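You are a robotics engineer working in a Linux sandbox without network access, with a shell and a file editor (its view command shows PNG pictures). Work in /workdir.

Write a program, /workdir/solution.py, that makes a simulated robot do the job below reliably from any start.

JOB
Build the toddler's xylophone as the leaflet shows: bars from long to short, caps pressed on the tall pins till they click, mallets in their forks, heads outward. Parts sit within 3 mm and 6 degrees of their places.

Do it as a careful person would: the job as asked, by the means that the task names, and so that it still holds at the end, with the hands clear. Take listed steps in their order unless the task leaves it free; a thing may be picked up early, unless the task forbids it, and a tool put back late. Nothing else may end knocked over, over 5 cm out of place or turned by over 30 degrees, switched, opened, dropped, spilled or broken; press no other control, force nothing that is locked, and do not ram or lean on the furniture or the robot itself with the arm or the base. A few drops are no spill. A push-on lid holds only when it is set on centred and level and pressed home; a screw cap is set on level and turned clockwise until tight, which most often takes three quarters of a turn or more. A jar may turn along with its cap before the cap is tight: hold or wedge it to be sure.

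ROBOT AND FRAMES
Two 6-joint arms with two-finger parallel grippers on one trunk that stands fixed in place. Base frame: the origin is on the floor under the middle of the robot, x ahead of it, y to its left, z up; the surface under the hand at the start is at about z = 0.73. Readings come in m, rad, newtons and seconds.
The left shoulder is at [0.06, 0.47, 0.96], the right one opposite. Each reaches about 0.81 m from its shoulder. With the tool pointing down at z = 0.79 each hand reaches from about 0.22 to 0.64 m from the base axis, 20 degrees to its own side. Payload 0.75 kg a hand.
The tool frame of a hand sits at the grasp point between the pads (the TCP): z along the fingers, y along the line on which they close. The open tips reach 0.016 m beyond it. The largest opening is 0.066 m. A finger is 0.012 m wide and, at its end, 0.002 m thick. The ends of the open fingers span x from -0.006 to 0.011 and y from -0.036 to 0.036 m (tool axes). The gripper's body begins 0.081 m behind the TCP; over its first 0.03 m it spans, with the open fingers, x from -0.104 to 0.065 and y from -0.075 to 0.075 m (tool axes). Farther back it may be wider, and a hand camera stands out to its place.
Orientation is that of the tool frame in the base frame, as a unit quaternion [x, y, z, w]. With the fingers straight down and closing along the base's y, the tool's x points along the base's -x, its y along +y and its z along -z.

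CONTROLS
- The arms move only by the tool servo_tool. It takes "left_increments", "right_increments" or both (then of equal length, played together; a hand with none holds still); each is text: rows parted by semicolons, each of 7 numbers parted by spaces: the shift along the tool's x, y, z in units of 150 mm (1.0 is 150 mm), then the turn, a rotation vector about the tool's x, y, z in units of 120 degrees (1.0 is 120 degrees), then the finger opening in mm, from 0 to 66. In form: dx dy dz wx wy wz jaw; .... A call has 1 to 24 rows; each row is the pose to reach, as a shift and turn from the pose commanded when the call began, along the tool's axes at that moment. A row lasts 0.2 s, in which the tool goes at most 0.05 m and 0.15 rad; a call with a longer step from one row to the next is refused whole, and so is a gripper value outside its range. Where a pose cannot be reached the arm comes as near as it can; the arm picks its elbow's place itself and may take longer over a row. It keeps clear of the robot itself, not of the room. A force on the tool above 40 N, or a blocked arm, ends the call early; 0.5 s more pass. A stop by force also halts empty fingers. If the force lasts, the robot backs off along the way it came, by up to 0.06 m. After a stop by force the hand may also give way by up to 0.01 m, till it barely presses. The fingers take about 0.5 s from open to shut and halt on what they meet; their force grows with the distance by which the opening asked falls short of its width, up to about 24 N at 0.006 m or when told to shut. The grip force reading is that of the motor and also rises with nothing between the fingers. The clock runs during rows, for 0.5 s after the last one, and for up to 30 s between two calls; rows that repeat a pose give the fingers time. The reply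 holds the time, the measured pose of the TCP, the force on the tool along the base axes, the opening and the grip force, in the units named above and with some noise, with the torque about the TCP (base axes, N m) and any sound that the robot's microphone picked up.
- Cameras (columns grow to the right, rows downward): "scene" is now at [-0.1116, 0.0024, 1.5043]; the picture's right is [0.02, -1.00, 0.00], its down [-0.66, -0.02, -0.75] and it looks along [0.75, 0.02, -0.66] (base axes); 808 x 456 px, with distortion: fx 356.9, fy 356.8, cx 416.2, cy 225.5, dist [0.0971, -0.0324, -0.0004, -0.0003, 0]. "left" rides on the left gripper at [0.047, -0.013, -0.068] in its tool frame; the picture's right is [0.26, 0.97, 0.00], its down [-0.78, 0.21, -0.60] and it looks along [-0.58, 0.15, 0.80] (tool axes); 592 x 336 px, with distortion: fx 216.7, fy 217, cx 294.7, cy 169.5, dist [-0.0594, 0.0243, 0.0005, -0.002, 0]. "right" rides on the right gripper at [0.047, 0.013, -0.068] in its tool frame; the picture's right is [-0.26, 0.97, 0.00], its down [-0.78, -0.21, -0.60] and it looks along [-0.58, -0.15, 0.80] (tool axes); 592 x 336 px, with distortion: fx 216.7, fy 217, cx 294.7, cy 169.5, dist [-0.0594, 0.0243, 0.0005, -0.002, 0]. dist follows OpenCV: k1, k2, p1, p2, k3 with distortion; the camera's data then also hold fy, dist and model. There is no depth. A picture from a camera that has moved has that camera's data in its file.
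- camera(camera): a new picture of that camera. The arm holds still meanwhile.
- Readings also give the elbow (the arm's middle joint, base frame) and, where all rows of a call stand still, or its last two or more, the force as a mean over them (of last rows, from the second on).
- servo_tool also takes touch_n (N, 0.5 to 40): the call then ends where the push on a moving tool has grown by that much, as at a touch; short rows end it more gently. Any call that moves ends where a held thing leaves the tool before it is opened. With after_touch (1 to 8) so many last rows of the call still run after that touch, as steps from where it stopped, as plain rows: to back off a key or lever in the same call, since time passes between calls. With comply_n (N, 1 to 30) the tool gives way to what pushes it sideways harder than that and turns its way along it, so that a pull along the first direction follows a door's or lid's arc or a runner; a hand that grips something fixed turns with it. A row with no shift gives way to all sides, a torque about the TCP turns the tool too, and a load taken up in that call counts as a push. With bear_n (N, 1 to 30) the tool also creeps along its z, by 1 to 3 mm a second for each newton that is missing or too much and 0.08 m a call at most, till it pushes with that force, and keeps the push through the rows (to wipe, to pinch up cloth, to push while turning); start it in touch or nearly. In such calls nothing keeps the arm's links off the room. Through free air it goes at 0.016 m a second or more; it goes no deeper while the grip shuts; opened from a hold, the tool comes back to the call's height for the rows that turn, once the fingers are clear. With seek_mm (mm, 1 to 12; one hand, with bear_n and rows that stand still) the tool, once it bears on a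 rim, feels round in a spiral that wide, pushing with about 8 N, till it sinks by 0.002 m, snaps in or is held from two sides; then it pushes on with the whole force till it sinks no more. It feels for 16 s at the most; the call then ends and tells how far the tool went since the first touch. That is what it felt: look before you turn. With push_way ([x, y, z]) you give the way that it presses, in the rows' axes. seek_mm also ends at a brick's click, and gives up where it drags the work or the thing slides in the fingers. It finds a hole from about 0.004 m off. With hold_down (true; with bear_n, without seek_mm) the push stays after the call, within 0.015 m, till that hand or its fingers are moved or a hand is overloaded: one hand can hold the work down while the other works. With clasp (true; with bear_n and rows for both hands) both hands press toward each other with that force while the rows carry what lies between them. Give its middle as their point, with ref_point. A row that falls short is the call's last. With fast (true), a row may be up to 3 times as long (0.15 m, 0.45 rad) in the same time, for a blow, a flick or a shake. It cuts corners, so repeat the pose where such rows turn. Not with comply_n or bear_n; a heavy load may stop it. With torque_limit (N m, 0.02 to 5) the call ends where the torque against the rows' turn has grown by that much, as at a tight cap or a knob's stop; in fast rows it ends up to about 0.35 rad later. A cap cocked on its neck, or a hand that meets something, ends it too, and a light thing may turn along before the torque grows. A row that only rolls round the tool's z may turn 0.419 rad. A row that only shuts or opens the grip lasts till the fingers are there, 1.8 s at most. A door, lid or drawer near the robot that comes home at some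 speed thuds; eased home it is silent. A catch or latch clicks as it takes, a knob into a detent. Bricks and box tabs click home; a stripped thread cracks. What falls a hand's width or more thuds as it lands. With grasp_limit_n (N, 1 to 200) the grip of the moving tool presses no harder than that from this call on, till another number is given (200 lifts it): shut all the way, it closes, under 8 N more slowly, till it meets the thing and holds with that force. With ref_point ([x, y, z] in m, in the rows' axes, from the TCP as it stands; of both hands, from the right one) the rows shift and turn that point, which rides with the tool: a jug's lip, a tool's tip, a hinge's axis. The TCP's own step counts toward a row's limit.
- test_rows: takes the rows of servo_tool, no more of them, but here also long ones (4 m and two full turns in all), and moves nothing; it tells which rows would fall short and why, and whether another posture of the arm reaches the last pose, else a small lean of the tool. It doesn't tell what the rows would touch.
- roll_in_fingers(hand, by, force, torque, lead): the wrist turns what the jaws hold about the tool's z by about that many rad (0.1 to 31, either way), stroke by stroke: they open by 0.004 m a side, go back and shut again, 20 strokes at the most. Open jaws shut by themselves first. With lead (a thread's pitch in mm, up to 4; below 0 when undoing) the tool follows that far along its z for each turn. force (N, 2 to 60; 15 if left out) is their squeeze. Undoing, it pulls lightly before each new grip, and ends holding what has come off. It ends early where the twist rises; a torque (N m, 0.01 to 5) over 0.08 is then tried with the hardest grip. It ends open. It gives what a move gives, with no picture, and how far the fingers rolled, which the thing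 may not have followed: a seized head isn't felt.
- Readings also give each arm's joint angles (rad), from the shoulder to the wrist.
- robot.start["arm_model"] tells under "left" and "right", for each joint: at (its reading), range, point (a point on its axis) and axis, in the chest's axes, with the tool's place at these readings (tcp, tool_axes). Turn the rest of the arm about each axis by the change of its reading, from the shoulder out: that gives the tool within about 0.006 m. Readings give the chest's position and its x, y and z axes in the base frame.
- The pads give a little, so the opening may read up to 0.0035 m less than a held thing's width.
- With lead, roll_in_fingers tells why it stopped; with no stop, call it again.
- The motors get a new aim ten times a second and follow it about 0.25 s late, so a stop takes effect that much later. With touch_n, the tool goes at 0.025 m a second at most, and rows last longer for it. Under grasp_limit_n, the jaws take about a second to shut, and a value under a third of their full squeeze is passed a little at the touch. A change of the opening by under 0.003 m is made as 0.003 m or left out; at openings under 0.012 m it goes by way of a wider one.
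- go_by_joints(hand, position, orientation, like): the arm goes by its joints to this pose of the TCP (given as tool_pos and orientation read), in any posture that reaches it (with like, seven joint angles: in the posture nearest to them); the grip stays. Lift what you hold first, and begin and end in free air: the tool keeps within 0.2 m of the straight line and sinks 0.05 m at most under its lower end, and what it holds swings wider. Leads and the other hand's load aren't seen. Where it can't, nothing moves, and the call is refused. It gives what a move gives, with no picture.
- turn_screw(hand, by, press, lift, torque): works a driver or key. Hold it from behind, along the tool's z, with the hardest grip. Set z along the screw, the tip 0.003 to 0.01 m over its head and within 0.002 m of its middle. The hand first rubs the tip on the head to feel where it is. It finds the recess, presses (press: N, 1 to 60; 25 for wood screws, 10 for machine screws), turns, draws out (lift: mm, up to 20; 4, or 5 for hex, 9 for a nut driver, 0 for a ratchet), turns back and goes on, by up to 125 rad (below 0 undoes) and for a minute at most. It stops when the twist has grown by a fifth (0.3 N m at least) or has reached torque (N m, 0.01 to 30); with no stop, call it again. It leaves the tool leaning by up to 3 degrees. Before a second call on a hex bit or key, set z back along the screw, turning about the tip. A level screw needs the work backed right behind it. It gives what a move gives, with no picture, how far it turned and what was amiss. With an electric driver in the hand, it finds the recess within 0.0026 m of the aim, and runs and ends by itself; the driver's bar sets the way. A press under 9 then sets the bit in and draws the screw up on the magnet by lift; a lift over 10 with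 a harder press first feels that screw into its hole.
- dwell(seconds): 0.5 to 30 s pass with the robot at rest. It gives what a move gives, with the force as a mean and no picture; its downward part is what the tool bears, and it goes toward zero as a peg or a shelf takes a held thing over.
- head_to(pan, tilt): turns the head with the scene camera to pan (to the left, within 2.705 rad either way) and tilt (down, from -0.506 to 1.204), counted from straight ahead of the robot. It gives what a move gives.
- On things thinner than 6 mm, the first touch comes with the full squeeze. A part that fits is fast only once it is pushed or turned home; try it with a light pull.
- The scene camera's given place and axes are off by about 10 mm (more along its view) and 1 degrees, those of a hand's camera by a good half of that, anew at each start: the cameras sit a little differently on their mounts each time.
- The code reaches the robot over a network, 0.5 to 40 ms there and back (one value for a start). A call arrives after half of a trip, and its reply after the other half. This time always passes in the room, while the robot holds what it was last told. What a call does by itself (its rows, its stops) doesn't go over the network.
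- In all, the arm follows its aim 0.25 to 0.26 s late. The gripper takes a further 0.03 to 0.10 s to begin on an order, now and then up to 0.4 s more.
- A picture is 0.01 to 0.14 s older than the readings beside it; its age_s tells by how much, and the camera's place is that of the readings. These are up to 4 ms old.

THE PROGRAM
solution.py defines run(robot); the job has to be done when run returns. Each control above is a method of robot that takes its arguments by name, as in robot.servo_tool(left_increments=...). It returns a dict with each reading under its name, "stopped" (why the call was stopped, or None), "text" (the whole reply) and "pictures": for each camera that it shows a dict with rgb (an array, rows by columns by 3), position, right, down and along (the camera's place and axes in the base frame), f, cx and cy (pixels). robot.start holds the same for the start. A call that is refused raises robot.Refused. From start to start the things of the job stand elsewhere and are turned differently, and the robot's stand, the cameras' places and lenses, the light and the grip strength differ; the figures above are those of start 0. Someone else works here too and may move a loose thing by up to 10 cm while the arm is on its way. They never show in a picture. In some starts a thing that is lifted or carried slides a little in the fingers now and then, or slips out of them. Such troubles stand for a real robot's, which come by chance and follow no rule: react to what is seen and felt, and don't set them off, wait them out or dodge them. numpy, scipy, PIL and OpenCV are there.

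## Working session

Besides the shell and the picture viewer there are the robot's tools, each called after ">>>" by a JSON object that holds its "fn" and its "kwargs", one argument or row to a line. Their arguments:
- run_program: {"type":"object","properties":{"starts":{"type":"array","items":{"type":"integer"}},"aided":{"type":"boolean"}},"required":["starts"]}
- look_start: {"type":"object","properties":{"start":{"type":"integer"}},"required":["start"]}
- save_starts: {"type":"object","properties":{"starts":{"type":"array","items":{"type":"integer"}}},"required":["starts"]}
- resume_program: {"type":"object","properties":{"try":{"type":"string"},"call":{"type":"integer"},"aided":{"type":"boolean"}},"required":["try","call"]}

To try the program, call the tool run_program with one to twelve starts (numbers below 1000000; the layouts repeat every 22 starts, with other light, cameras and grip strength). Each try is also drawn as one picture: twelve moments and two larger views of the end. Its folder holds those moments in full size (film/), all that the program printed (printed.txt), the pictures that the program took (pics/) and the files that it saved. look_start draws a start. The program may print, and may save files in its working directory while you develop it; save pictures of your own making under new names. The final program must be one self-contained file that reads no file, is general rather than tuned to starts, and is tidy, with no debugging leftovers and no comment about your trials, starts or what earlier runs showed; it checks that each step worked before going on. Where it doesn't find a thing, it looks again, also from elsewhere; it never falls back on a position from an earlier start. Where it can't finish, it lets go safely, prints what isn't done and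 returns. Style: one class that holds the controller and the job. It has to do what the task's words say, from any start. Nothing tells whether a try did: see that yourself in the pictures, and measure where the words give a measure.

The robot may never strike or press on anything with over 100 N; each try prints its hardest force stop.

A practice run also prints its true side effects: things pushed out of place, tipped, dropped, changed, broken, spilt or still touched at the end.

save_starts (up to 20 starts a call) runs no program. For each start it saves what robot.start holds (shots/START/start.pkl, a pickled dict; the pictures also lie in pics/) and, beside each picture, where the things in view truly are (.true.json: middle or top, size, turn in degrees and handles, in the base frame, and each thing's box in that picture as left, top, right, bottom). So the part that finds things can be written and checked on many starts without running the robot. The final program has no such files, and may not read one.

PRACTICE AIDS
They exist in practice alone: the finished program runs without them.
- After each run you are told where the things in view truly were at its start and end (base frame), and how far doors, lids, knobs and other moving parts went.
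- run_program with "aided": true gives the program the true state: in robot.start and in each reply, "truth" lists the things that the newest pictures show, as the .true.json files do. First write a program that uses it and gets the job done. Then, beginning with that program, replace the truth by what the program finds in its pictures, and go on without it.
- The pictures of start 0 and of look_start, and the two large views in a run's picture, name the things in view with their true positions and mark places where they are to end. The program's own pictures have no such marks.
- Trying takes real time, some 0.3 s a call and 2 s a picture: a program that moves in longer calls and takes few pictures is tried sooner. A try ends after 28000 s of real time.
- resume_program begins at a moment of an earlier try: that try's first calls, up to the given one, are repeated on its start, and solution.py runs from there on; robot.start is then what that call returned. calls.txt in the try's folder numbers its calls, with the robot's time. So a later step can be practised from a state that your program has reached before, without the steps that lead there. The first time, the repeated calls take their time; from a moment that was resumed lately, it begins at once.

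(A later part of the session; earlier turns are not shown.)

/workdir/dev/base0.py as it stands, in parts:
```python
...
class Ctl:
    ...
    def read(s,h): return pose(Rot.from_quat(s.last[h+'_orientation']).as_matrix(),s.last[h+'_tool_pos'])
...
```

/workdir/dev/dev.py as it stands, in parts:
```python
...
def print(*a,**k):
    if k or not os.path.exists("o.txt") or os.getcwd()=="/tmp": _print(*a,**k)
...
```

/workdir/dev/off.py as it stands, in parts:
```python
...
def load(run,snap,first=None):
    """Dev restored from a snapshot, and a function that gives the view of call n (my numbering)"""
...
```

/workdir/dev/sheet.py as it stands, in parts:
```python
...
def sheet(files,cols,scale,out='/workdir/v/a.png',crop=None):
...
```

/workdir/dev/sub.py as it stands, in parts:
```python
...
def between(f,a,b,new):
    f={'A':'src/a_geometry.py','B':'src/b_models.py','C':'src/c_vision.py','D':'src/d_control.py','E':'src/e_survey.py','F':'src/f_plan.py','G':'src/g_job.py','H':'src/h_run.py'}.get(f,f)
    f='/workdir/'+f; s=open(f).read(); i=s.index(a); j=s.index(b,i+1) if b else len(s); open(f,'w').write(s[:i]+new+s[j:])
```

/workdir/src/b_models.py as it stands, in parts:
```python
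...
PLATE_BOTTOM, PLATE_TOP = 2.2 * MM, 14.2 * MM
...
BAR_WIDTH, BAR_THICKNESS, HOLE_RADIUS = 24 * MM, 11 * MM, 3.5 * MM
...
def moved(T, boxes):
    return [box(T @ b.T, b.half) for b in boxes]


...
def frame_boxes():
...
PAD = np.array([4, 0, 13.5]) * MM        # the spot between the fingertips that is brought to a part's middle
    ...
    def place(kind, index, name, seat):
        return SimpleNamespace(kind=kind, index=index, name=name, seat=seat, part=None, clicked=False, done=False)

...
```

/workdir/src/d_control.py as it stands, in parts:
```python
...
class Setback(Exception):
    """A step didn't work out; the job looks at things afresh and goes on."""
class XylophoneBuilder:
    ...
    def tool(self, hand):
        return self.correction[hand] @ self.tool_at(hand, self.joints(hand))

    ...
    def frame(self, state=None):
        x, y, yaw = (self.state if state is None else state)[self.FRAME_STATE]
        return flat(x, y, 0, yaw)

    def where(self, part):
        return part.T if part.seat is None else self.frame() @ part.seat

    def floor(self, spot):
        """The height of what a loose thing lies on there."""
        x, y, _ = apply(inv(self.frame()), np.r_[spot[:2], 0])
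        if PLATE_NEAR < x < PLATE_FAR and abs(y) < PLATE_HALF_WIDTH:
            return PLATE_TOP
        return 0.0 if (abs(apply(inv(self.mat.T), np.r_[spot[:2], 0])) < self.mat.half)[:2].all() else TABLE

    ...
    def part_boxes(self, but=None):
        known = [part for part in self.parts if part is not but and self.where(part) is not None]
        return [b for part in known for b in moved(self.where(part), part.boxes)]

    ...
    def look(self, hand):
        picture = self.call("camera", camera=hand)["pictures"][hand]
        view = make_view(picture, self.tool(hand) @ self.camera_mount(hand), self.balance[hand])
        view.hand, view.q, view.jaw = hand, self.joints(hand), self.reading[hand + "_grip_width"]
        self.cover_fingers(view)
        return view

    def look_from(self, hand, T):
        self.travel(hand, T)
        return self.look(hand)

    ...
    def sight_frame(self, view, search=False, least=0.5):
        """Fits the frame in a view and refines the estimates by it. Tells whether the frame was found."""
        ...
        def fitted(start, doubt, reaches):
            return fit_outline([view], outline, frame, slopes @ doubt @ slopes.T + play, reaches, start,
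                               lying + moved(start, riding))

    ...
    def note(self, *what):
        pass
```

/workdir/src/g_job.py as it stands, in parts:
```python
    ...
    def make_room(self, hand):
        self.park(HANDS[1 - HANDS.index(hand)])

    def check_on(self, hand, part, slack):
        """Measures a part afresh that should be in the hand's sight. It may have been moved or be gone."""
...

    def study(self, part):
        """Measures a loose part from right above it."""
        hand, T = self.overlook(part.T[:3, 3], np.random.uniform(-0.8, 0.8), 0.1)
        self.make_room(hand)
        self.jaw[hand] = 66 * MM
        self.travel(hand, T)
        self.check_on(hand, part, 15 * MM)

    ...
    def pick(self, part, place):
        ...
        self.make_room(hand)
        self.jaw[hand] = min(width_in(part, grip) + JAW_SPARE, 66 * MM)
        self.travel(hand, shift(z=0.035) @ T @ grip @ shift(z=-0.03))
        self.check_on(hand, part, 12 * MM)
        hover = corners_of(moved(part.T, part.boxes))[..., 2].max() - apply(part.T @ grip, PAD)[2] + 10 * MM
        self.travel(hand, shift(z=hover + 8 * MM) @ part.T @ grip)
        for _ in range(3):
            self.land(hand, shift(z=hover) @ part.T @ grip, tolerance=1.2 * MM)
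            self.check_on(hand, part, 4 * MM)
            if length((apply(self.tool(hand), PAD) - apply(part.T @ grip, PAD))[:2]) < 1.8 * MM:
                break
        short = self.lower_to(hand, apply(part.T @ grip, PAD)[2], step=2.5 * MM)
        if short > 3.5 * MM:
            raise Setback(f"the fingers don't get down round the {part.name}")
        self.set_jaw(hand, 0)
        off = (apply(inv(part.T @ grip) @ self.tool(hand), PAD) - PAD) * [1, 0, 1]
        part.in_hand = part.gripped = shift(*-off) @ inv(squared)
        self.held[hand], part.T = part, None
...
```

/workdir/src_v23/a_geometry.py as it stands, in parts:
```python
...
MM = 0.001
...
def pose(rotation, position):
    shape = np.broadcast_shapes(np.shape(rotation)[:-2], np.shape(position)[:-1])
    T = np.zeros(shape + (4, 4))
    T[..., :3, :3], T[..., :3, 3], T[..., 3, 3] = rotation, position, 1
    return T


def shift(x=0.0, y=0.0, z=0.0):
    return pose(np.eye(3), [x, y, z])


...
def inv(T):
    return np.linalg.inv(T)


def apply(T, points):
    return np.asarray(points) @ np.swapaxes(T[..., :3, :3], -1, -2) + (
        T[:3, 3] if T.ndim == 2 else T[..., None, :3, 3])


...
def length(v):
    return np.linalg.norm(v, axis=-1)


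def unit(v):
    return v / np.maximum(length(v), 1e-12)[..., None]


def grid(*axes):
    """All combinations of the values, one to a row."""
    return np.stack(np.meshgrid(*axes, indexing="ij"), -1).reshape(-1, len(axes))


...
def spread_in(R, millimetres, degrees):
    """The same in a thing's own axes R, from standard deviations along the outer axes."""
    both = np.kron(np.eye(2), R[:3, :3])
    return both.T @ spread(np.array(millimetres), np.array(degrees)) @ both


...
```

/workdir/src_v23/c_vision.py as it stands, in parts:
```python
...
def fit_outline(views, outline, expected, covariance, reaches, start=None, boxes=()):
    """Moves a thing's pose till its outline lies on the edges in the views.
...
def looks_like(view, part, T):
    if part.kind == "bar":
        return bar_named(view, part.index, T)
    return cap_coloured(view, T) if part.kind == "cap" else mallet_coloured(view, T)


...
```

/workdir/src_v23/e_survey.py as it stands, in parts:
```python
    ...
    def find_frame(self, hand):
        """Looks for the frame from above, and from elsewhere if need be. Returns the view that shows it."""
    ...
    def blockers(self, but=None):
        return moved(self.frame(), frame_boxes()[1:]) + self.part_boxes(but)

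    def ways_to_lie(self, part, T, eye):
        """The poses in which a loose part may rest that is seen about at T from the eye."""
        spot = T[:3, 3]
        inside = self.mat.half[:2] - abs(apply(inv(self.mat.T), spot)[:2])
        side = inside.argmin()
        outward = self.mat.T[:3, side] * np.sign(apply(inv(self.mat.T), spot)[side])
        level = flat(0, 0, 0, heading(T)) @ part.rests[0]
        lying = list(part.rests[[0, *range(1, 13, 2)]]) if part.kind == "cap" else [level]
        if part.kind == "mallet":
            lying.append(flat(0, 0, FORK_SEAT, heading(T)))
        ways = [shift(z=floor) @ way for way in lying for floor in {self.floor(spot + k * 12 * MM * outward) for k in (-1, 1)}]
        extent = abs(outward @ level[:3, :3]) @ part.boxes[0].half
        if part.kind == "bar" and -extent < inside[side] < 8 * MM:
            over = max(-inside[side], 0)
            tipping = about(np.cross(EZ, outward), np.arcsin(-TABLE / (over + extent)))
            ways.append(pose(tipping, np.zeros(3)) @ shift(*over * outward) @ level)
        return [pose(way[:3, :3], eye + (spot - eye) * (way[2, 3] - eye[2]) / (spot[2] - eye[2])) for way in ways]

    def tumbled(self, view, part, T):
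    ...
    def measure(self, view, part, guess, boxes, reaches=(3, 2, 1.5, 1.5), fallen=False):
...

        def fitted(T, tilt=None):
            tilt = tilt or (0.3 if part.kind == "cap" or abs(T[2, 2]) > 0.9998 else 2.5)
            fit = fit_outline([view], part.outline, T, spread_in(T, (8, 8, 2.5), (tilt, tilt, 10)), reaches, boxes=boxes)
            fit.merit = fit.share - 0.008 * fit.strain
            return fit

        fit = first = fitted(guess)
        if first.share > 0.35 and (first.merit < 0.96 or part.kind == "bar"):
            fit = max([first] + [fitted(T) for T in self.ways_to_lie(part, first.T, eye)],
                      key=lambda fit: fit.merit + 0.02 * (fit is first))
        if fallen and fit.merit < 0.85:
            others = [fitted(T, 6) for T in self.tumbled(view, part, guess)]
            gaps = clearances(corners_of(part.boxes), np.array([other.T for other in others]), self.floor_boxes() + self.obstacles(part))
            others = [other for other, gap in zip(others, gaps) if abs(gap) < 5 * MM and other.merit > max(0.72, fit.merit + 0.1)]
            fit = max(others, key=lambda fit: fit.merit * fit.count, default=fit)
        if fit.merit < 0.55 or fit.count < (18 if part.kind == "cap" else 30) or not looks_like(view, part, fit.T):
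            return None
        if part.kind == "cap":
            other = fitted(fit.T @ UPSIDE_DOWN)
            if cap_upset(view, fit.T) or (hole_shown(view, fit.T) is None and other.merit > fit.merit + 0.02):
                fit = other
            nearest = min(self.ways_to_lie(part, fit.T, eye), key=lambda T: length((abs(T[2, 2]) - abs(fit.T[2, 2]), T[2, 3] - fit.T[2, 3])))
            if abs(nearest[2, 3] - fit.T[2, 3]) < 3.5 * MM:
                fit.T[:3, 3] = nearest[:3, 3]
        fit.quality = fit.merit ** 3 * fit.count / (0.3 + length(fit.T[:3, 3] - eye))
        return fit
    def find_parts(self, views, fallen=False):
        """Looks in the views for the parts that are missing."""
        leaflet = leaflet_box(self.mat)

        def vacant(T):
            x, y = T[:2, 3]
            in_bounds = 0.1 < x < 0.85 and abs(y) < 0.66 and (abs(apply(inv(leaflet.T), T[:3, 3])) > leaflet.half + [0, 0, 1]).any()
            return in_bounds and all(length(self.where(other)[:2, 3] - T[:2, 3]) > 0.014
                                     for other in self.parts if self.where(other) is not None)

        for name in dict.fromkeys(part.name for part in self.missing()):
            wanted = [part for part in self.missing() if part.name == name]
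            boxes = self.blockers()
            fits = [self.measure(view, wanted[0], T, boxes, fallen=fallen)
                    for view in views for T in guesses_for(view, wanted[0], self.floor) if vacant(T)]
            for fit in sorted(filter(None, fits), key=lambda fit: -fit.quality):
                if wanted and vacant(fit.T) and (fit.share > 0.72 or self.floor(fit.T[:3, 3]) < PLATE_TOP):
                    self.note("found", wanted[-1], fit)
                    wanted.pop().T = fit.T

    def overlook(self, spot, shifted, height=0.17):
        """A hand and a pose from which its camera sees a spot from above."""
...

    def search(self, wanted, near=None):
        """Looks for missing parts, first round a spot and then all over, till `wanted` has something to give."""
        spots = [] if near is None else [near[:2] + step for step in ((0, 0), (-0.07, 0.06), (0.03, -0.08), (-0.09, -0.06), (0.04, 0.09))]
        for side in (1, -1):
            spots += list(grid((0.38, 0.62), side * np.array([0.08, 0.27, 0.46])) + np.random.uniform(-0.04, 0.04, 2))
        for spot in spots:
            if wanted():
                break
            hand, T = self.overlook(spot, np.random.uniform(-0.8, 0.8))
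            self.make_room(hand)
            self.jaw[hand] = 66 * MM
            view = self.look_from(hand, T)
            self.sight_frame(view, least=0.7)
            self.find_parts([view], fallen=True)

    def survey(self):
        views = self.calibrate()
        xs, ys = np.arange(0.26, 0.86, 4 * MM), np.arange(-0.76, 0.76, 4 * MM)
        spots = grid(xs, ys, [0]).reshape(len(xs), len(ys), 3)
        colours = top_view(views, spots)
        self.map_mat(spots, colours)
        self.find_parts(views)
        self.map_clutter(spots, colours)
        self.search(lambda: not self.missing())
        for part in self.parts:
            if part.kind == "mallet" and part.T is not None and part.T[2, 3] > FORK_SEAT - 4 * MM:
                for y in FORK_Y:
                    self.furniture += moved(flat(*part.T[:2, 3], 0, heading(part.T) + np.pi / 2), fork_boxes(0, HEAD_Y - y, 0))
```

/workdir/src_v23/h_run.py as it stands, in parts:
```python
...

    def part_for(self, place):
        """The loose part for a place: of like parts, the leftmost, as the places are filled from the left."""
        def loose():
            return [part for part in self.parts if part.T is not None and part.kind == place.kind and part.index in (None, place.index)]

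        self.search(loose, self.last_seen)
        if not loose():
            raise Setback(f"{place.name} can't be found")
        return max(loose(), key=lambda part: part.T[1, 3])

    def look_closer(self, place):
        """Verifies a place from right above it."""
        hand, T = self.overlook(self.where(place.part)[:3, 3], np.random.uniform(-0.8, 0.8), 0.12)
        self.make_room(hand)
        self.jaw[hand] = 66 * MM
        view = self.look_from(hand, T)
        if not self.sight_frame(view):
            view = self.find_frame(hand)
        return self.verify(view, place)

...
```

View /workdir/v/a.png

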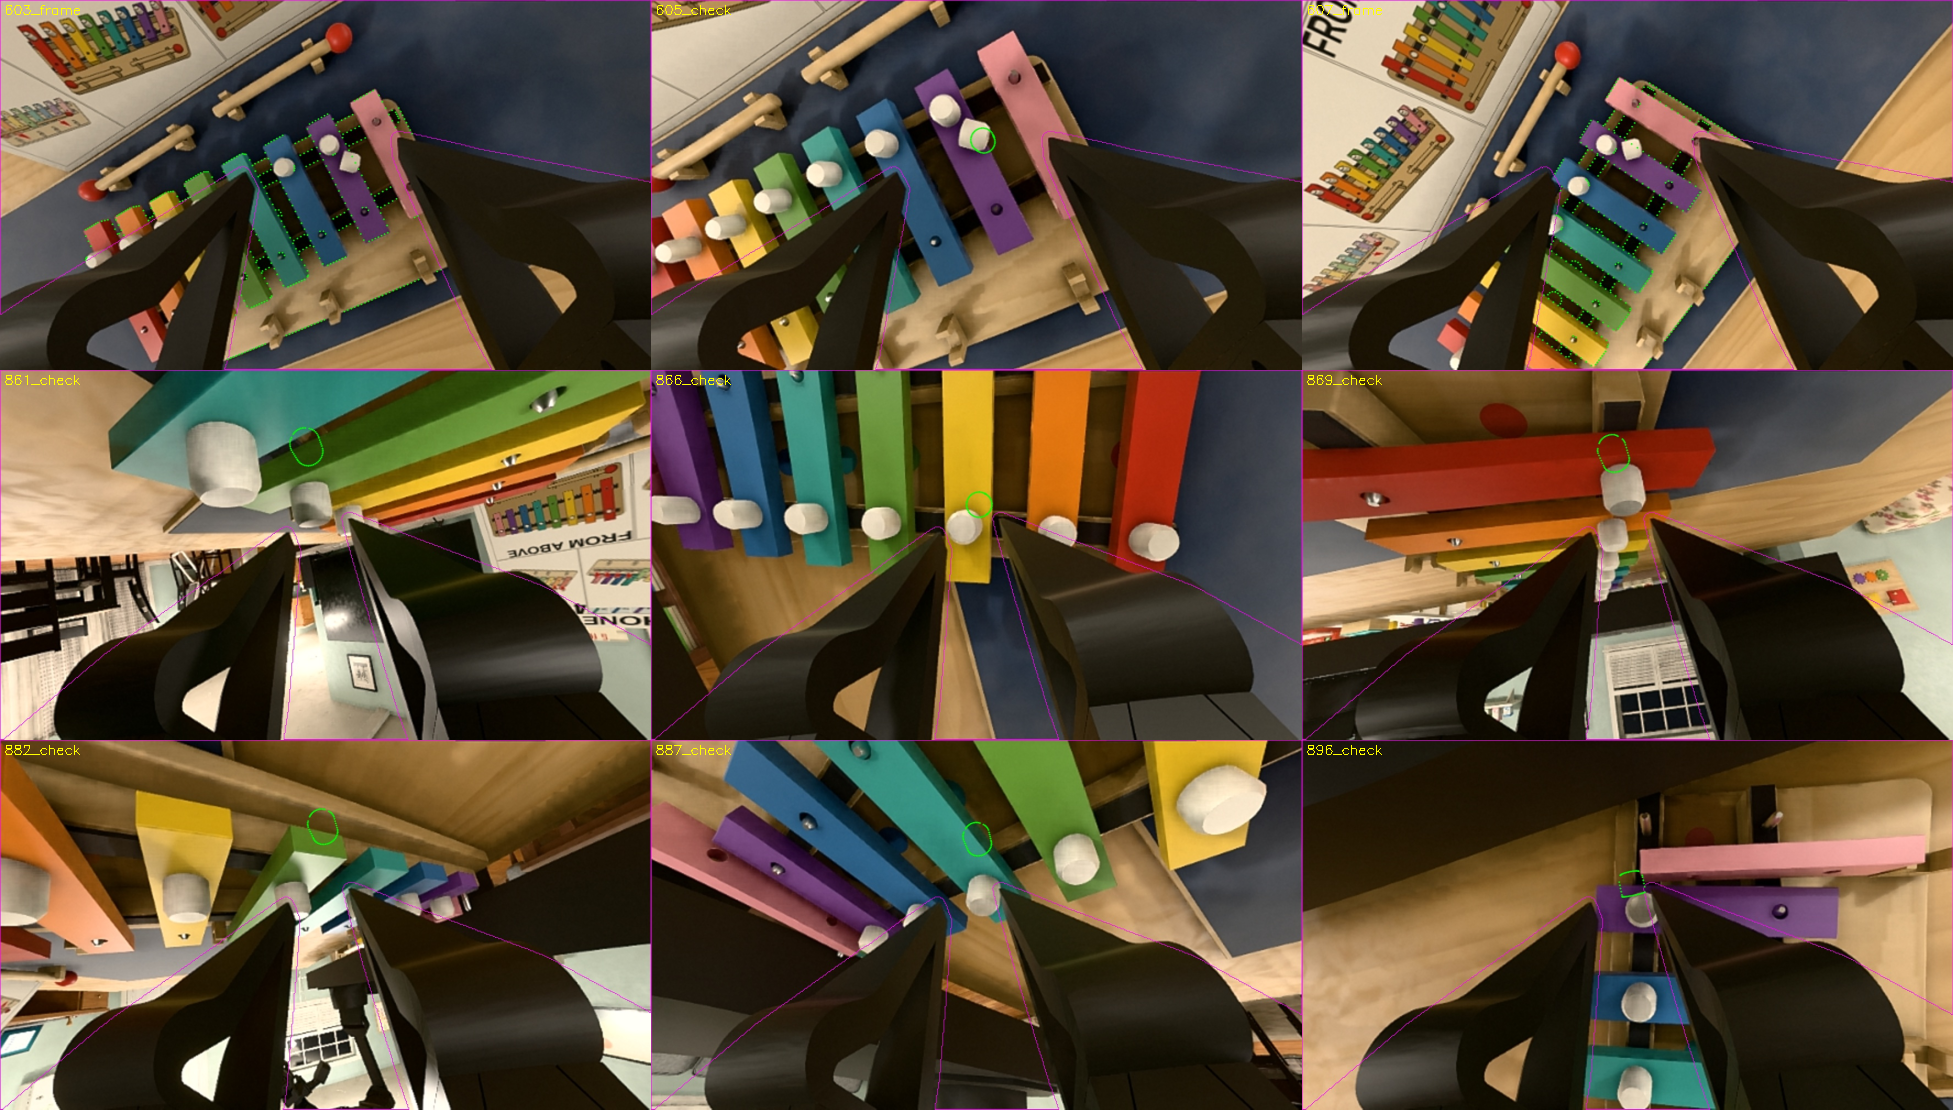

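```bash
cd /workdir; cat > dev/t37.py <<'E'
exec(open('/workdir/dev/off.py').read())
import re
for run in sorted(sum((glob.glob('/workdir/runs/%s_*'%a) for a in sys.argv[1:]),[])):
    if not os.path.exists(run+'/o.txt'): continue
    lines=open(run+'/o.txt').read().split('\n'); part=None; g=None
    for i,l in enumerate(lines):
        m=re.match(r'\d+ \d+ route (\w+ bar|cap|mallet) (\w+) (\w+)',l)
        if m: part=m.groups()
        if 'gripped' in l: g=l.split()[:2]
        if 'SETBACK' in l and ('left the tool' in l or "isn't in the grip" in l):
            n=int(l.split()[0])
            try:
                s,view=load(run,sorted(glob.glob(run+'/s/*'),key=lambda f:abs(int(f.split('_')[-1][:-4])-n))[0]); s.reading=[x[2] for x in s.L[:n-s.n0] if 'left_tool_pos' in x[2]][-1]
                p=apply(inv(s.frame()),apply(s.tool(part[1]),PAD))*1000
            except Exception as e: p=None
            nxt=[x for x in lines[i+1:] if 'found' in x][:1]
            print(run[14:],n,part,'calls since grip',n-int(g[0]),'s',int(l.split()[1])-int(g[1]),p,l[-60:-45] if 'row' in l else 'grip',nxt and nxt[0][:60])
E
python3 dev/t37.py 01[5-9] 02[0-3] 2>&1 | cut -c1-200
```

```text
021_start11 593 ('cap', 'right', 'final') calls since grip 2 s 3 [  69.9 -144.7   85.4] ng left the too 624 999 found cap [ 622.7 -229.3    7.     0.    -0.    -0. 
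021_start21 102 ('orange bar', 'left', 'final') calls since grip 2 s 3 [210.6 351.1  32.3] grip 106 188 found orange bar [745.  329.3  -4.    2.1   5.4 100.
021_start7 52 ('red bar', 'right', 'rest') calls since grip 1 s 2 [-137.2 -366.4   35.3] ng left the too 57 96 found red bar [ 374.6 -405.3    4.5  -12.3   -4.5  118
023_start22 67 ('red bar', 'left', 'final') calls since grip 2 s 3 [-227.3    5.   120.3] ng left the too 73 127 found red bar [276.  -39.3  -3.3  -0.2  -0.   61.5] 1
023_start22 679 ('mallet', 'right', 'final') calls since grip 2 s 4 [ -32.8 -167.8  112.3] ng left the too 693 1154 found mallet [ 640.7 -236.    14.3   -0.    -0.   -
023_start32 848 ('mallet', 'left', 'final') calls since grip 30 s 66 [-73.5 105.7  51.7] ng left the too 967 1744 found mallet [446.3 115.1  27.7   0.   -0.   89.1] 
023_start35 99 ('orange bar', 'left', 'final') calls since grip 2 s 4 [ 44.  134.4 125.9] ng left the too 105 186 found orange bar [607.8 174.9   4.5  -0.2  -9.6 172.
023_start35 158 ('yellow bar', 'left', 'final') calls since grip 2 s 3 [-238.3   64.6  114.9] ng left the too 163 281 found yellow bar [272.   16.7  -4.2  -0.1  -0.1  64.
023_start35 342 ('pink bar', 'left', 'rest') calls since grip 2 s 4 [  6.8 250.9 176.9] ng left the too 347 618 found pink bar [535.1 252.6   6.5   0.    0.1  11.4]
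023_start36 777 ('cap', 'right', 'rest') calls since grip 5 s 11 [-211.3 -103.8   69.6] ng left the too 782 1451 found cap [443.4 -63.   21.2  -0.    0.    0. ] 1.0
023_start36 834 ('cap', 'right', 'rest') calls since grip 8 s 29 [-132.  -181.8   69.2] ng left the too 847 1592 found cap [ 362.5 -279.7   -1.   -50.4   52.    33.
023_start37 514 ('cap', 'right', 'final') calls since grip 2 s 5 [   1.4 -185.5   92. ] ng left the too 607 1033 found cap [575.4 -39.2  62.9 -96.2  38.9 131. ] 1.0
023_start37 723 ('cap', 'right', 'final') calls since grip 2 s 4 [ 58.3 -72.8  87.4] grip 742 1315 found cap [580.4  51.   61.7 -48.8  73.8  41. ] 0.7
023_start37 871 ('cap', 'left', 'rest') calls since grip 2 s 4 [-11.6  41.8  72.4] ng left the too 876 1580 found cap [561.3 146.9  21.2  -0.    0.   -0. ] 1.0
023_start37 995 ('cap', 'left', 'rest') calls since grip 126 s 257 [ 59.1 -62.2  56. ] ng left the too 1071 1982 found cap [273.4  85.7  -2.   -0.   -0.   -0. ] 0.
023_start40 1087 ('cap', 'left', 'rest') calls since grip 2 s 3 [ 64.6 160.1  90.5] grip 1133 2220 found cap [ 572.2  -25.7   63.7   83.9   48.8 -121
023_start40 1143 ('cap', 'right', 'final') calls since grip 1 s 1 [63.8 14.6 70.2] ng left the too 1161 2280 found cap [568.2 -90.8  61.7 -53.6  68.2  36.4] 0.
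023_start40 1276 ('cap', 'right', 'final') calls since grip 2 s 5 [  58.8 -100.9   75. ] ng left the too 1283 2535 found cap [639.3  51.6   8.    8.  -89.7   8. ] 0.
```

```bash
cd /workdir; p(){ echo "== $1"; awk -v a=$2 -v b=$3 '$1>=a && $1<=b' runs/023_start$1/o.txt | grep -v " frame \|lined\|press" | cut -c1-150; }; p 32 630 690; p 36 445 456; p 37 420 460; p 38 622 660; p 40 425 496
```

```text
== 32
631 1067 KEY heard snap
635 1072   verify cap [0.  0.3 1.4] 1.00 58
635 1072 DONE the purple bar's cap
639 1081 found cap [738.6 247.5  -2.   -0.1  -0.   -0. ] 0.83 48
639 1081 route cap left rest [280.   0.  -2.  -0.   0.  45.] cost 7.05 [731.9 247.5  13.4] az -0 tilt 45 xz -0.71 lee 0.01
641 1088   check cap [737.7 246.8  -2.   -0.1  -0.    3. ] d [-0.9 -0.7  0. ] 0.78 45
645 1095   check cap [735.8 245.9  -1.  -73.   66.8  73. ] d [-1.9 -0.9  1. ] 0.76 44
645 1095 SETBACK the cap isn't as it was
648 1100   check cap [738.  247.4  -2.   -0.   -0.    0. ] d [ 2.2  1.5 -1. ] 0.97 56
648 1100 SETBACK the cap isn't as it was
650 1102   check cap [738.2 247.2  -2.   -0.   -0.1   3. ] d [ 0.2 -0.2  0. ] 0.95 55
650 1102 SHOVE cap left [738.2 247.2  -2.   -0.   -0.1   3. ] [728.5 227.    8.3] az -15 tilt 45 xz 0.71 way [-1.9 35.9  0. ] end [737.1 267.2  -2.   
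652 1107   check cap [737.9 247.2  -2.   -0.   -0.1   6. ] d [-0.3 -0.   0. ] 1.00 29
662 1124 found cap [739.7 249.5  -2.   -0.1  -0.    0. ] 0.95 55
662 1124 route cap left rest [280.   0.  -2.  -0.   0.  45.] cost 7.49 [732.9 249.5  13.4] az -0 tilt 45 xz -0.71 lee 0.01
664 1130   check cap [739.3 248.8  -2.   -0.   -0.   -0. ] d [-0.4 -0.7  0. ] 0.97 56
669 1138   check cap [735.8 247.9  -1.  -71.1  68.2  71. ] d [-3.5 -0.8  1. ] 0.71 41
669 1138 SETBACK the cap isn't as it was
672 1144   check cap [739.3 249.3  -2.   -0.   -0.1   0. ] d [ 3.5  1.3 -1. ] 0.91 53
672 1144 SETBACK the cap isn't as it was
674 1146   check cap [739.5 249.1  -2.   -0.   -0.1   0. ] d [ 0.2 -0.2  0. ] 1.00 58
674 1146 route cap left rest [280.   0.  -2.  -0.   0.  45.] cost 8.59 [732.7 249.1  13.4] az 0 tilt 45 xz -0.71 lee 0.01
676 1150   check cap [738.7 248.8  -2.    0.    0.   -0. ] d [-0.8 -0.3  0. ] 0.88 51
679 1154   check cap [735.8 247.8  -1.  -70.5  68.6  70.4] d [-2.9 -1.   1. ] 0.83 48
679 1154 SETBACK the cap isn't as it was
682 1160   check cap [739.4 248.7  -2.   -0.   -0.    0. ] d [ 3.6  0.9 -1. ] 1.00 58
682 1160 SETBACK the cap isn't as it was
685 1167   check cap [739.5 249.   -2.   -0.   -0.1  -0. ] d [0.1 0.3 0. ] 0.97 56
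685 1167 route cap left rest [ 280.    0.   -2.   -0.   -0. -105.] cost 8.66 [727.1 249.    7.7] az -0 tilt 45 xz 0.71 lee 0.02
687 1169   check cap [739.2 249.4  -2.   -0.1  -0.1  -3. ] d [-0.4  0.4  0. ] 1.00 58
== 36
448 821   verify cap [0.1 0.3 0.2] 1.00 58
448 821 DONE the green bar's cap
448 821 route cap right final cost 2.14 [ 359.4 -253.    10.7] az 0 tilt 30 xz 0.50 lee 0.14
451 826   check cap [ 369.8 -254.5   -1.  -124.8    5.1  124.9] d [ 0.2 -1.5  1. ] 1.00 54
451 826 SETBACK the cap isn't as it was
452 828 route cap right final cost 2.65 [ 361.2 -253.8   11.9] az -5 tilt 40 xz -0.64 lee 0.29
454 832   check cap [ 370.2 -254.1   -1.  -125.4    3.9  125.5] d [0.4 0.4 0. ] 1.00 58
== 37
422 709   verify cap [0.1 0.1 0.3] 1.00 58
422 709 DONE the green bar's cap
422 709 route cap right final cost 1.44 [ 361.9 -254.9    8.8] az -30 tilt 40 xz 0.64 lee 0.55
425 714   check cap [ 370.8 -262.6    3.   -83.1   59.    83.3] d [-1.3 -1.7  5. ] 0.91 42
425 714 SETBACK the cap isn't as it was
426 716 route cap right final cost 3.07 [ 367.6 -253.4   15.4] az -71 tilt 45 xz -0.71 lee 0.42
428 720   check cap [ 371.8 -262.7   -1.    16.1  -89.1   16.1] d [ 1.  -0.1 -4. ] 0.91 53
428 720 SETBACK the cap isn't as it was
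429 722 route cap right rest [280.   60.   -1.   80.2 -61.5  80.2] cost 3.53 [ 365.9 -264.9   11.6] az 21 tilt 10 xz 0.18 lee 0.15
431 728   check cap [ 369.1 -263.    -7.    12.3  -89.3   12.3] d [-2.7 -0.3 -6. ] 0.67 39
434 732   check cap [ 368.5 -263.6   -7.9   10.9  -89.5   10.9] d [-0.7 -0.6 -0.9] 0.78 45
438 737   gripped w 14.6 short 2.7 [ 1.4 -0.  -2.5]
439 738 route cap right rest [280.    0.   -1.  100.8 -41.8 100.8] cost 2.48 [283.8  -3.8  14.3] az 135 tilt 10 xz 0.17 lee 0.38
442 746   held d [ 3.6  0.3 -5. ] [-0.3 -1.6  1.7] 1.00 41
446 754 route cap right final cost 1.28 [284.4  -5.9  11.4] az 135 tilt 45 xz -0.71 lee 0.30
448 758   check cap [279.9  -2.3  -1.   99.4 -43.4  99.4] d [ 0.3 -1.1  0. ] 0.95 55
451 762   check cap [280.3  -3.2  -1.   99.4 -43.4  99.4] d [ 0.4 -0.9  0. ] 0.84 49
453 765   gripped w 14.6 short -0.3 [ 0.4 -0.   0. ]
454 766 route cap right final cost 0.52 [580.9  -9.2  59.9] az 30 tilt 45 xz 0.71 lee 0.18
456 771   held d [-5.1 -1.1 11.1] [  0.4 -11.5   0.5] 1.00 28
456 771 SETBACK the cap has shifted in the fingers
456 771 route cap right rest [ 500. -340.    7.   -0.    0.   75.] cost 3.57 [ 495.8 -359.3   21.8] az 75 tilt 57 xz 0.83 lee 0.44
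459 783   held d [ 0.4 -0.1 -0.5] [0.6 2.6 0.9] 0.75 21
== 38
622 1038   verify cap [0.4 0.3 0.6] 0.88 51
622 1038 DONE the purple bar's cap
626 1043 found cap [ 628.  -100.6    8.    -2.3  -90.    -2.3] 1.00 22
628 1052   check cap None
628 1052 SETBACK the cap isn't as it was
630 1054 found cap [598.7 -91.5  54.9 -12.1  68.6  -2.8] 0.94 50
630 1054 route cap right rest [ 420.  -260.     8.  -119.3   15.7  119.3] cost 2.68 [586.5 -94.   61.5] az 13 tilt 46 xz 0.71 lee 0.21
632 1059   check cap [ 586.9  -95.9   52.5   -4.1 -110.6   12.7] d [-11.8  -4.4  -2.3] 1.00 9
632 1059 SETBACK the cap isn't as it was
635 1066   check cap [ 583.6  -93.9   56.1  -12.9 -109.7    6.5] d [-3.3  2.   3.6] 0.77 33
635 1066 route cap right final cost 2.35 [575.7 -94.5  67.8] az 2 tilt 50 xz -0.77 lee 0.31
637 1070   check cap [ 573.5  -90.9   58.   -14.9 -109.4    5.1] d [-10.1   3.    1.9] 0.67 39
640 1074   check cap None
640 1074 SETBACK the cap isn't as it was
644 1081 found cap [626.5 -97.9   8.   -0.3 -90.   -0.3] 1.00 21
646 1089   check cap None
646 1089 SETBACK the cap isn't as it was
648 1091 found cap [598.9 -91.2  51.   -6.   83.    0.9] 1.00 49
648 1091 route cap right rest [ 500.  -340.     8.    69.3   69.3  -69.3] cost 4.13 [589.3 -91.3  61.2] az -3 tilt 27 xz 0.45 lee 0.12
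650 1094   check cap [599.4 -91.7  54.4  -6.6  83.1   1.6] d [ 0.4 -0.4  3.4] 0.98 53
654 1101   check cap [599.  -91.4  53.4  -6.   83.2   0.9] d [-0.3  0.3 -1. ] 0.82 47
656 1104   gripped w 14.8 short -0.8 [-0.2  0.   1.5]
657 1105 route cap right rest [ 500.  -340.     8.    69.3   69.3  -69.3] cost 2.15 [ 500.  -332.    17.9] az -90 tilt 20 xz 0.34 lee 0.42
659 1109   held d [-1.1 -1.3  2.2] [-0.1  0.8  0.3] 1.00 25
== 40
426 738   check cap [379.5 130.7   7.    0.   -0.   -3. ] d [-0.8 -1.2  0. ] 1.00 58
430 745   check cap [379.5 130.3   7.    0.    0.   -6. ] d [ 0.  -0.4  0. ] 1.00 58
432 748   gripped w 14.6 short -0.6 [ 1.2 -0.   0.5]
433 749 route cap right final cost 0.26 [576.3 -18.1  61.1] az 30 tilt 40 xz 0.64 lee 0.20
435 752   held d [-3.5 -0.6 10. ] [ -0.2 -22.   -0.2] 0.93 27
435 752 SETBACK the cap has shifted in the fingers
435 752 route cap right rest [ 500.  -340.     8.    90.7   52.4  -90.7] cost 2.91 [ 493.7 -349.6   28. ] az 60 tilt 28 xz -0.47 lee 0.25
437 757   held d [-2.3 -0.5  3. ] [-0.4  4.  -0.8] 0.86 25
441 764 route cap right final cost 0.72 [ 584.5 -279.3   14.8] az 60 tilt 40 xz 0.64 lee 0.32
443 768   check cap [ 590.4 -269.2    7.    -0.    -0.     0. ] d [0.1 0.  0. ] 1.00 58
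447 774   check cap [ 590.4 -269.3    7.    -0.    -0.     0. ] d [-0.  -0.2  0. ] 1.00 58
449 777   gripped w 14.5 short 0.0 [-0.2  0.  -0.5]
450 779 route cap right final cost 0.47 [579.4 -23.3  60.9] az 60 tilt 40 xz 0.64 lee 0.18
452 782   held d [-5.1 -1.3 16. ] [-0.8 16.7 -0.5] 1.00 32
452 782 SETBACK the cap has shifted in the fingers
452 782 route cap right rest [280.   0.  -2.  -0.   0. 105.] cost 2.12 [284.6 -10.2  25.9] az 107 tilt 23 xz 0.40 lee 0.37
454 785   held d [-0.9 -0.2  1.7] [-0.6  1.3 -0.3] 1.00 32
458 792 route cap left final cost 1.10 [282.3   7.5   5.8] az -105 tilt 40 xz 0.64 lee 0.29
461 802   check cap None
461 802 found cap [ 267.8  -29.4   -2.     0.  -179.9   -0.1] 1.00 58
461 802 SETBACK the cap isn't as it was
462 804 route cap right rest [310.    0.   -1.  -69.3 -69.3 -69.3] cost 3.75 [273.7 -39.6   5.8] az 120 tilt 40 xz 0.64 lee 0.46
465 815   check cap [ 268.4  -29.8   -2.    -0.  -180.    -0.1] d [ 0.6 -0.4  0. ] 1.00 58
469 821   check cap [ 268.8  -30.2   -2.    -4.7 -179.9   -0.1] d [ 0.4 -0.4  0. ] 1.00 58
471 824   gripped w 14.6 short 0.5 [ 0.1  0.  -0.4]
472 825 route cap right rest [310.   -0.   -1.  -69.3 -69.3 -69.3] cost 3.49 [310.   -8.1  10.9] az 90 tilt 50 xz -0.77 lee 0.26
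474 830   held d [0.2 0.5 0.1] [-0.5  0.3 -0.4] 0.89 25
480 839 route cap left final cost 1.79 [312.    6.9  10.7] az -90 tilt 50 xz -0.77 lee 0.27
483 845   check cap [311.1   0.5  -1.  -69.2 -69.4 -69.2] d [-0.9  1.3 -0. ] 0.91 53
487 852   check cap [312.5  -8.3  -5.1 -77.5 -63.5 -77.5] d [ 1.4 -8.8 -4.1] 0.74 43
487 852 SETBACK the cap isn't as it was
488 853 route cap left final cost 2.61 [314.   -0.7   9.9] az -101 tilt 50 xz -0.77 lee 0.39
490 855   check cap [311.3   0.8  -1.  -70.  -68.8 -70.1] d [-1.1  9.1  0.8] 0.97 56
493 859   check cap None
493 859 SETBACK the cap isn't as it was
494 861 route cap right final cost 1.81 [ 498.8 -347.    20.4] az 60 tilt 45 xz -0.71 lee 0.40
```

```bash
cd /workdir; cat > dev/zoom.py <<'E'
import sys,cv2,numpy as np,glob
sys.path.insert(0,'/workdir/dev'); from sheet import sheet
ims=[]
for a in sys.argv[2:]:
    st,n=a.split(':'); f=[f for f in glob.glob('/workdir/runs/%s_start%s/d/%03d_*.jpg'%(sys.argv[1],st,int(n))) if 'frame' not in f][0]
    im=cv2.imread(f); g=(im[...,1]>200)&(im[...,0]<90)&(im[...,2]<90); ys,xs=np.nonzero(g); c=(int(np.median(xs)),int(np.median(ys))) if len(xs) else (592,300)
    im=cv2.copyMakeBorder(im,150,150,150,150,0)[c[1]+30:c[1]+270,c[0]+30:c[0]+270]; im=cv2.resize(im,None,fx=1.6,fy=1.6,interpolation=cv2.INTER_CUBIC); cv2.putText(im,a,(4,14),0,0.5,(0,255,255),1); ims.append(im)
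sheet(ims,5,1)
E
python3 dev/zoom.py 023 32:641 32:645 32:669 32:679 32:682 40:483 40:487 40:490 40:493 36:451 37:425 37:428 37:431 37:434 38:650
```

```text
(no output)
```

View /workdir/v/a.png

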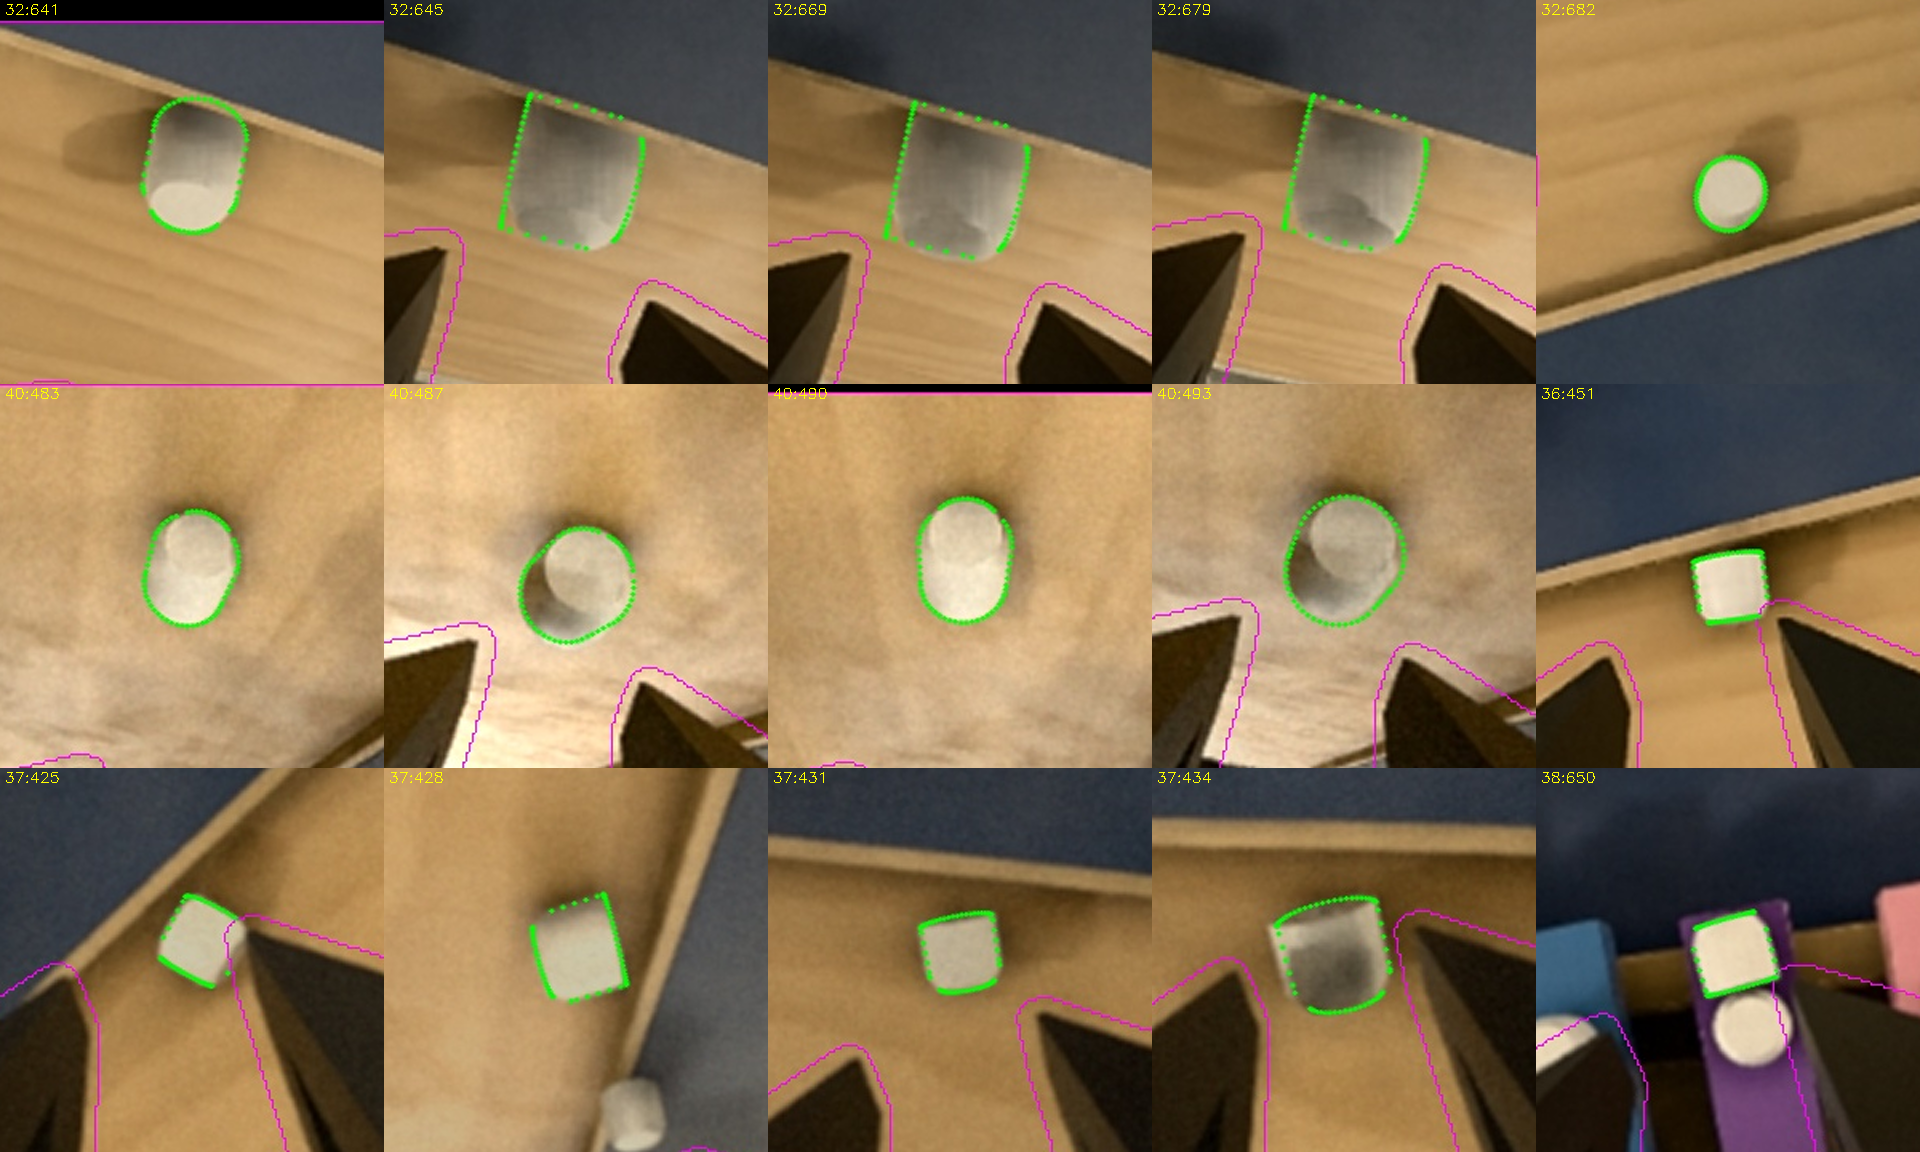

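```bash
cd /workdir; python3 - <<'E'
import sys; sys.path.insert(0,'/workdir/dev'); from sub import *
sub('E','''        return moved(self.frame(), frame_boxes()[1:]) + self.part_boxes(but)
''','''        return moved(self.frame(), frame_boxes()[1:]) + self.part_boxes(but) + moved(shift(z=-2 * MM), [self.mat])

    def taken(self, part, T, eye):
        """Tells whether what is seen at T from the eye is another part, which is known."""
        spots = np.array([self.where(other)[:3, 3] for other in self.parts
                          if other is not part and other.name == part.name and self.where(other) is not None]).reshape(-1, 3)
        return bool((length(np.cross(spots - eye, unit(T[:3, 3] - eye))) < 11 * MM).any())
''')
sub('E','''        return [pose(way[:3, :3], eye + (spot - eye) * (way[2, 3] - eye[2]) / (spot[2] - eye[2])) for way in ways]
''','''
        def sighted(way):
            return pose(way[:3, :3], eye + (spot - eye) * (way[2, 3] - eye[2]) / (spot[2] - eye[2]))

        ways = [sighted(way) for way in ways]
        for bar in self.parts if part.kind == "cap" else ():
            if bar.kind == "bar" and self.where(bar) is not None:
                on_top = [sighted(shift(z=self.where(bar)[2, 3] + BAR_THICKNESS / 2) @ way) for way in lying]
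                ways += [way for way in on_top if (abs((inv(self.where(bar)) @ way)[:3, 3]) < bar.boxes[0].half + 3 * MM)[:2].all()]
        return ways
''')
sub('E','''        def fitted(T, tilt=None):
            tilt = tilt or (0.3 if part.kind == "cap" or abs(T[2, 2]) > 0.9998 else 2.5)
            fit = fit_outline([view], part.outline, T, spread_in(T, (8, 8, 2.5), (tilt, tilt, 10)), reaches, boxes=boxes)
            fit.merit = fit.share - 0.008 * fit.strain
            return fit

        fit = first = fitted(guess)
        if first.share > 0.35 and (first.merit < 0.96 or part.kind == "bar"):
            fit = max([first] + [fitted(T) for T in self.ways_to_lie(part, first.T, eye)],
                      key=lambda fit: fit.merit + 0.02 * (fit is first))
''','''        def fitted(T, tilt=None):
            rise = 1.2 if part.kind == "cap" and not tilt else 2.5
            tilt = tilt or (0.3 if part.kind == "cap" or abs(T[2, 2]) > 0.9998 else 2.5)
            fit = fit_outline([view], part.outline, T, spread_in(T, (8, 8, rise), (tilt, tilt, 10)), reaches, boxes=boxes)
            fit.merit, fit.eye = fit.share - 0.008 * fit.strain, eye
            return fit

        if self.taken(part, guess, eye):
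            return None
        fit = first = fitted(guess)
        if fallen or (first.share > 0.35 and (first.merit < 0.96 or first.count < 45 or part.kind == "bar")):
            fit = max([first] + [fitted(T) for T in self.ways_to_lie(part, first.T, eye)],
                      key=lambda fit: fit.merit + 0.006 * min(fit.count, 45) + 0.02 * (fit is first))
''')
sub('E','''        if fit.merit < 0.55 or fit.count < (18 if part.kind == "cap" else 30) or not looks_like(view, part, fit.T):
            return None
''','''        if fit.merit < 0.55 or fit.count < (18 if part.kind == "cap" else 30):
            return None
        if self.taken(part, fit.T, eye) or not looks_like(view, part, fit.T):
            return None
''')
sub('E','''                if wanted and vacant(fit.T) and (fit.share > 0.72 or self.floor(fit.T[:3, 3]) < PLATE_TOP):
''','''                plain = fit.share > 0.72 or self.floor(fit.T[:3, 3]) < PLATE_TOP
                if wanted and plain and vacant(fit.T) and not self.taken(wanted[-1], fit.T, fit.eye):
''')
between('E','    def search(self','    def survey(self','''    def search(self, found, near=None, all_over=True):
        """Looks for missing parts, round a spot and then all over, till `found` says that it will do."""
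        spots = [] if near is None else [near[:2] + step for step in ((0, 0), (-0.07, 0.06), (0.03, -0.08), (-0.09, -0.06), (0.04, 0.09))]
        for side in (1, -1) if all_over else ():
            spots += list(grid((0.38, 0.62), side * np.array([0.08, 0.27, 0.46])) + np.random.uniform(-0.04, 0.04, 2))
        if spots and not found():
            self.find_parts([self.find_frame("left" if spots[0][1] > 0 else "right")], fallen=True)
        for spot in spots:
            if found():
                break
            hand, T = self.overlook(spot, np.random.uniform(-0.8, 0.8))
            self.make_room(hand)
            self.jaw[hand] = 66 * MM
            view = self.look_from(hand, T)
            self.sight_frame(view, least=0.7)
            self.find_parts([view], fallen=True)

''')
between('H','    def part_for(self','    def look_closer','''    def part_for(self, place):
        """The loose part for a place: of like parts one that lies there, or the leftmost, as the places are filled from the left."""
        like = [part for part in self.parts if part.kind == place.kind and part.index in (None, place.index) and part.seat is None]
        if self.last_seen is not None:
            self.search(lambda: all(part.T is not None for part in like), self.last_seen, all_over=False)
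        self.last_seen = None
        self.search(lambda: any(part.T is not None for part in like))
        loose, seat = [part for part in like if part.T is not None], (self.frame() @ place.seat)[:3, 3]
        if not loose:
            raise Setback(f"{place.name} can't be found")
        return max(loose, key=lambda part: (length(part.T[:3, 3] - seat) < 0.04, part.T[1, 3]))

''')
sub('G','''    def study(self, part):''','''    def peer_at(self, hand, part):
        """Takes a last look at a part right under the fingers. If their shadow dims its edges, its pose stays as it was."""
        view = self.look(hand)
        fit = fit_outline([view], part.outline, part.T, spread_in(part.T, (2, 2, 0.8), (0.7, 0.7, 2)), (4, 3, 2, 1.5, 1.5),
                          boxes=self.blockers(part))
        self.note("check", view, part, fit, part.T)
        if fit.share > 0.78 and fit.strain < 16:
            part.T = fit.T
        elif fit.share < 0.5 or part.kind != "cap":
            self.check_on(hand, part, 4 * MM)

    def study(self, part):''')
sub('G','''            self.check_on(hand, part, 4 * MM)
            if length(''','''            self.peer_at(hand, part)
            if length(''')
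E
grep -n "last_seen" src/*.py
```

```text
src/d_control.py:41:        self.last_seen = None
src/g_job.py:18:            self.last_seen = before[:3, 3]
src/g_job.py:63:        part.T, part.shoves, self.last_seen = None, part.shoves + 1, end[:3, 3]
src/g_job.py:110:            self.last_seen = apply(self.tool(hand), PAD)
src/h_run.py:7:        if self.last_seen is not None:
src/h_run.py:8:            self.search(lambda: all(part.T is not None for part in like), self.last_seen, all_over=False)
src/h_run.py:9:        self.last_seen = None
src/h_run.py:34:        self.last_seen = self.where(part)[:3, 3]
```

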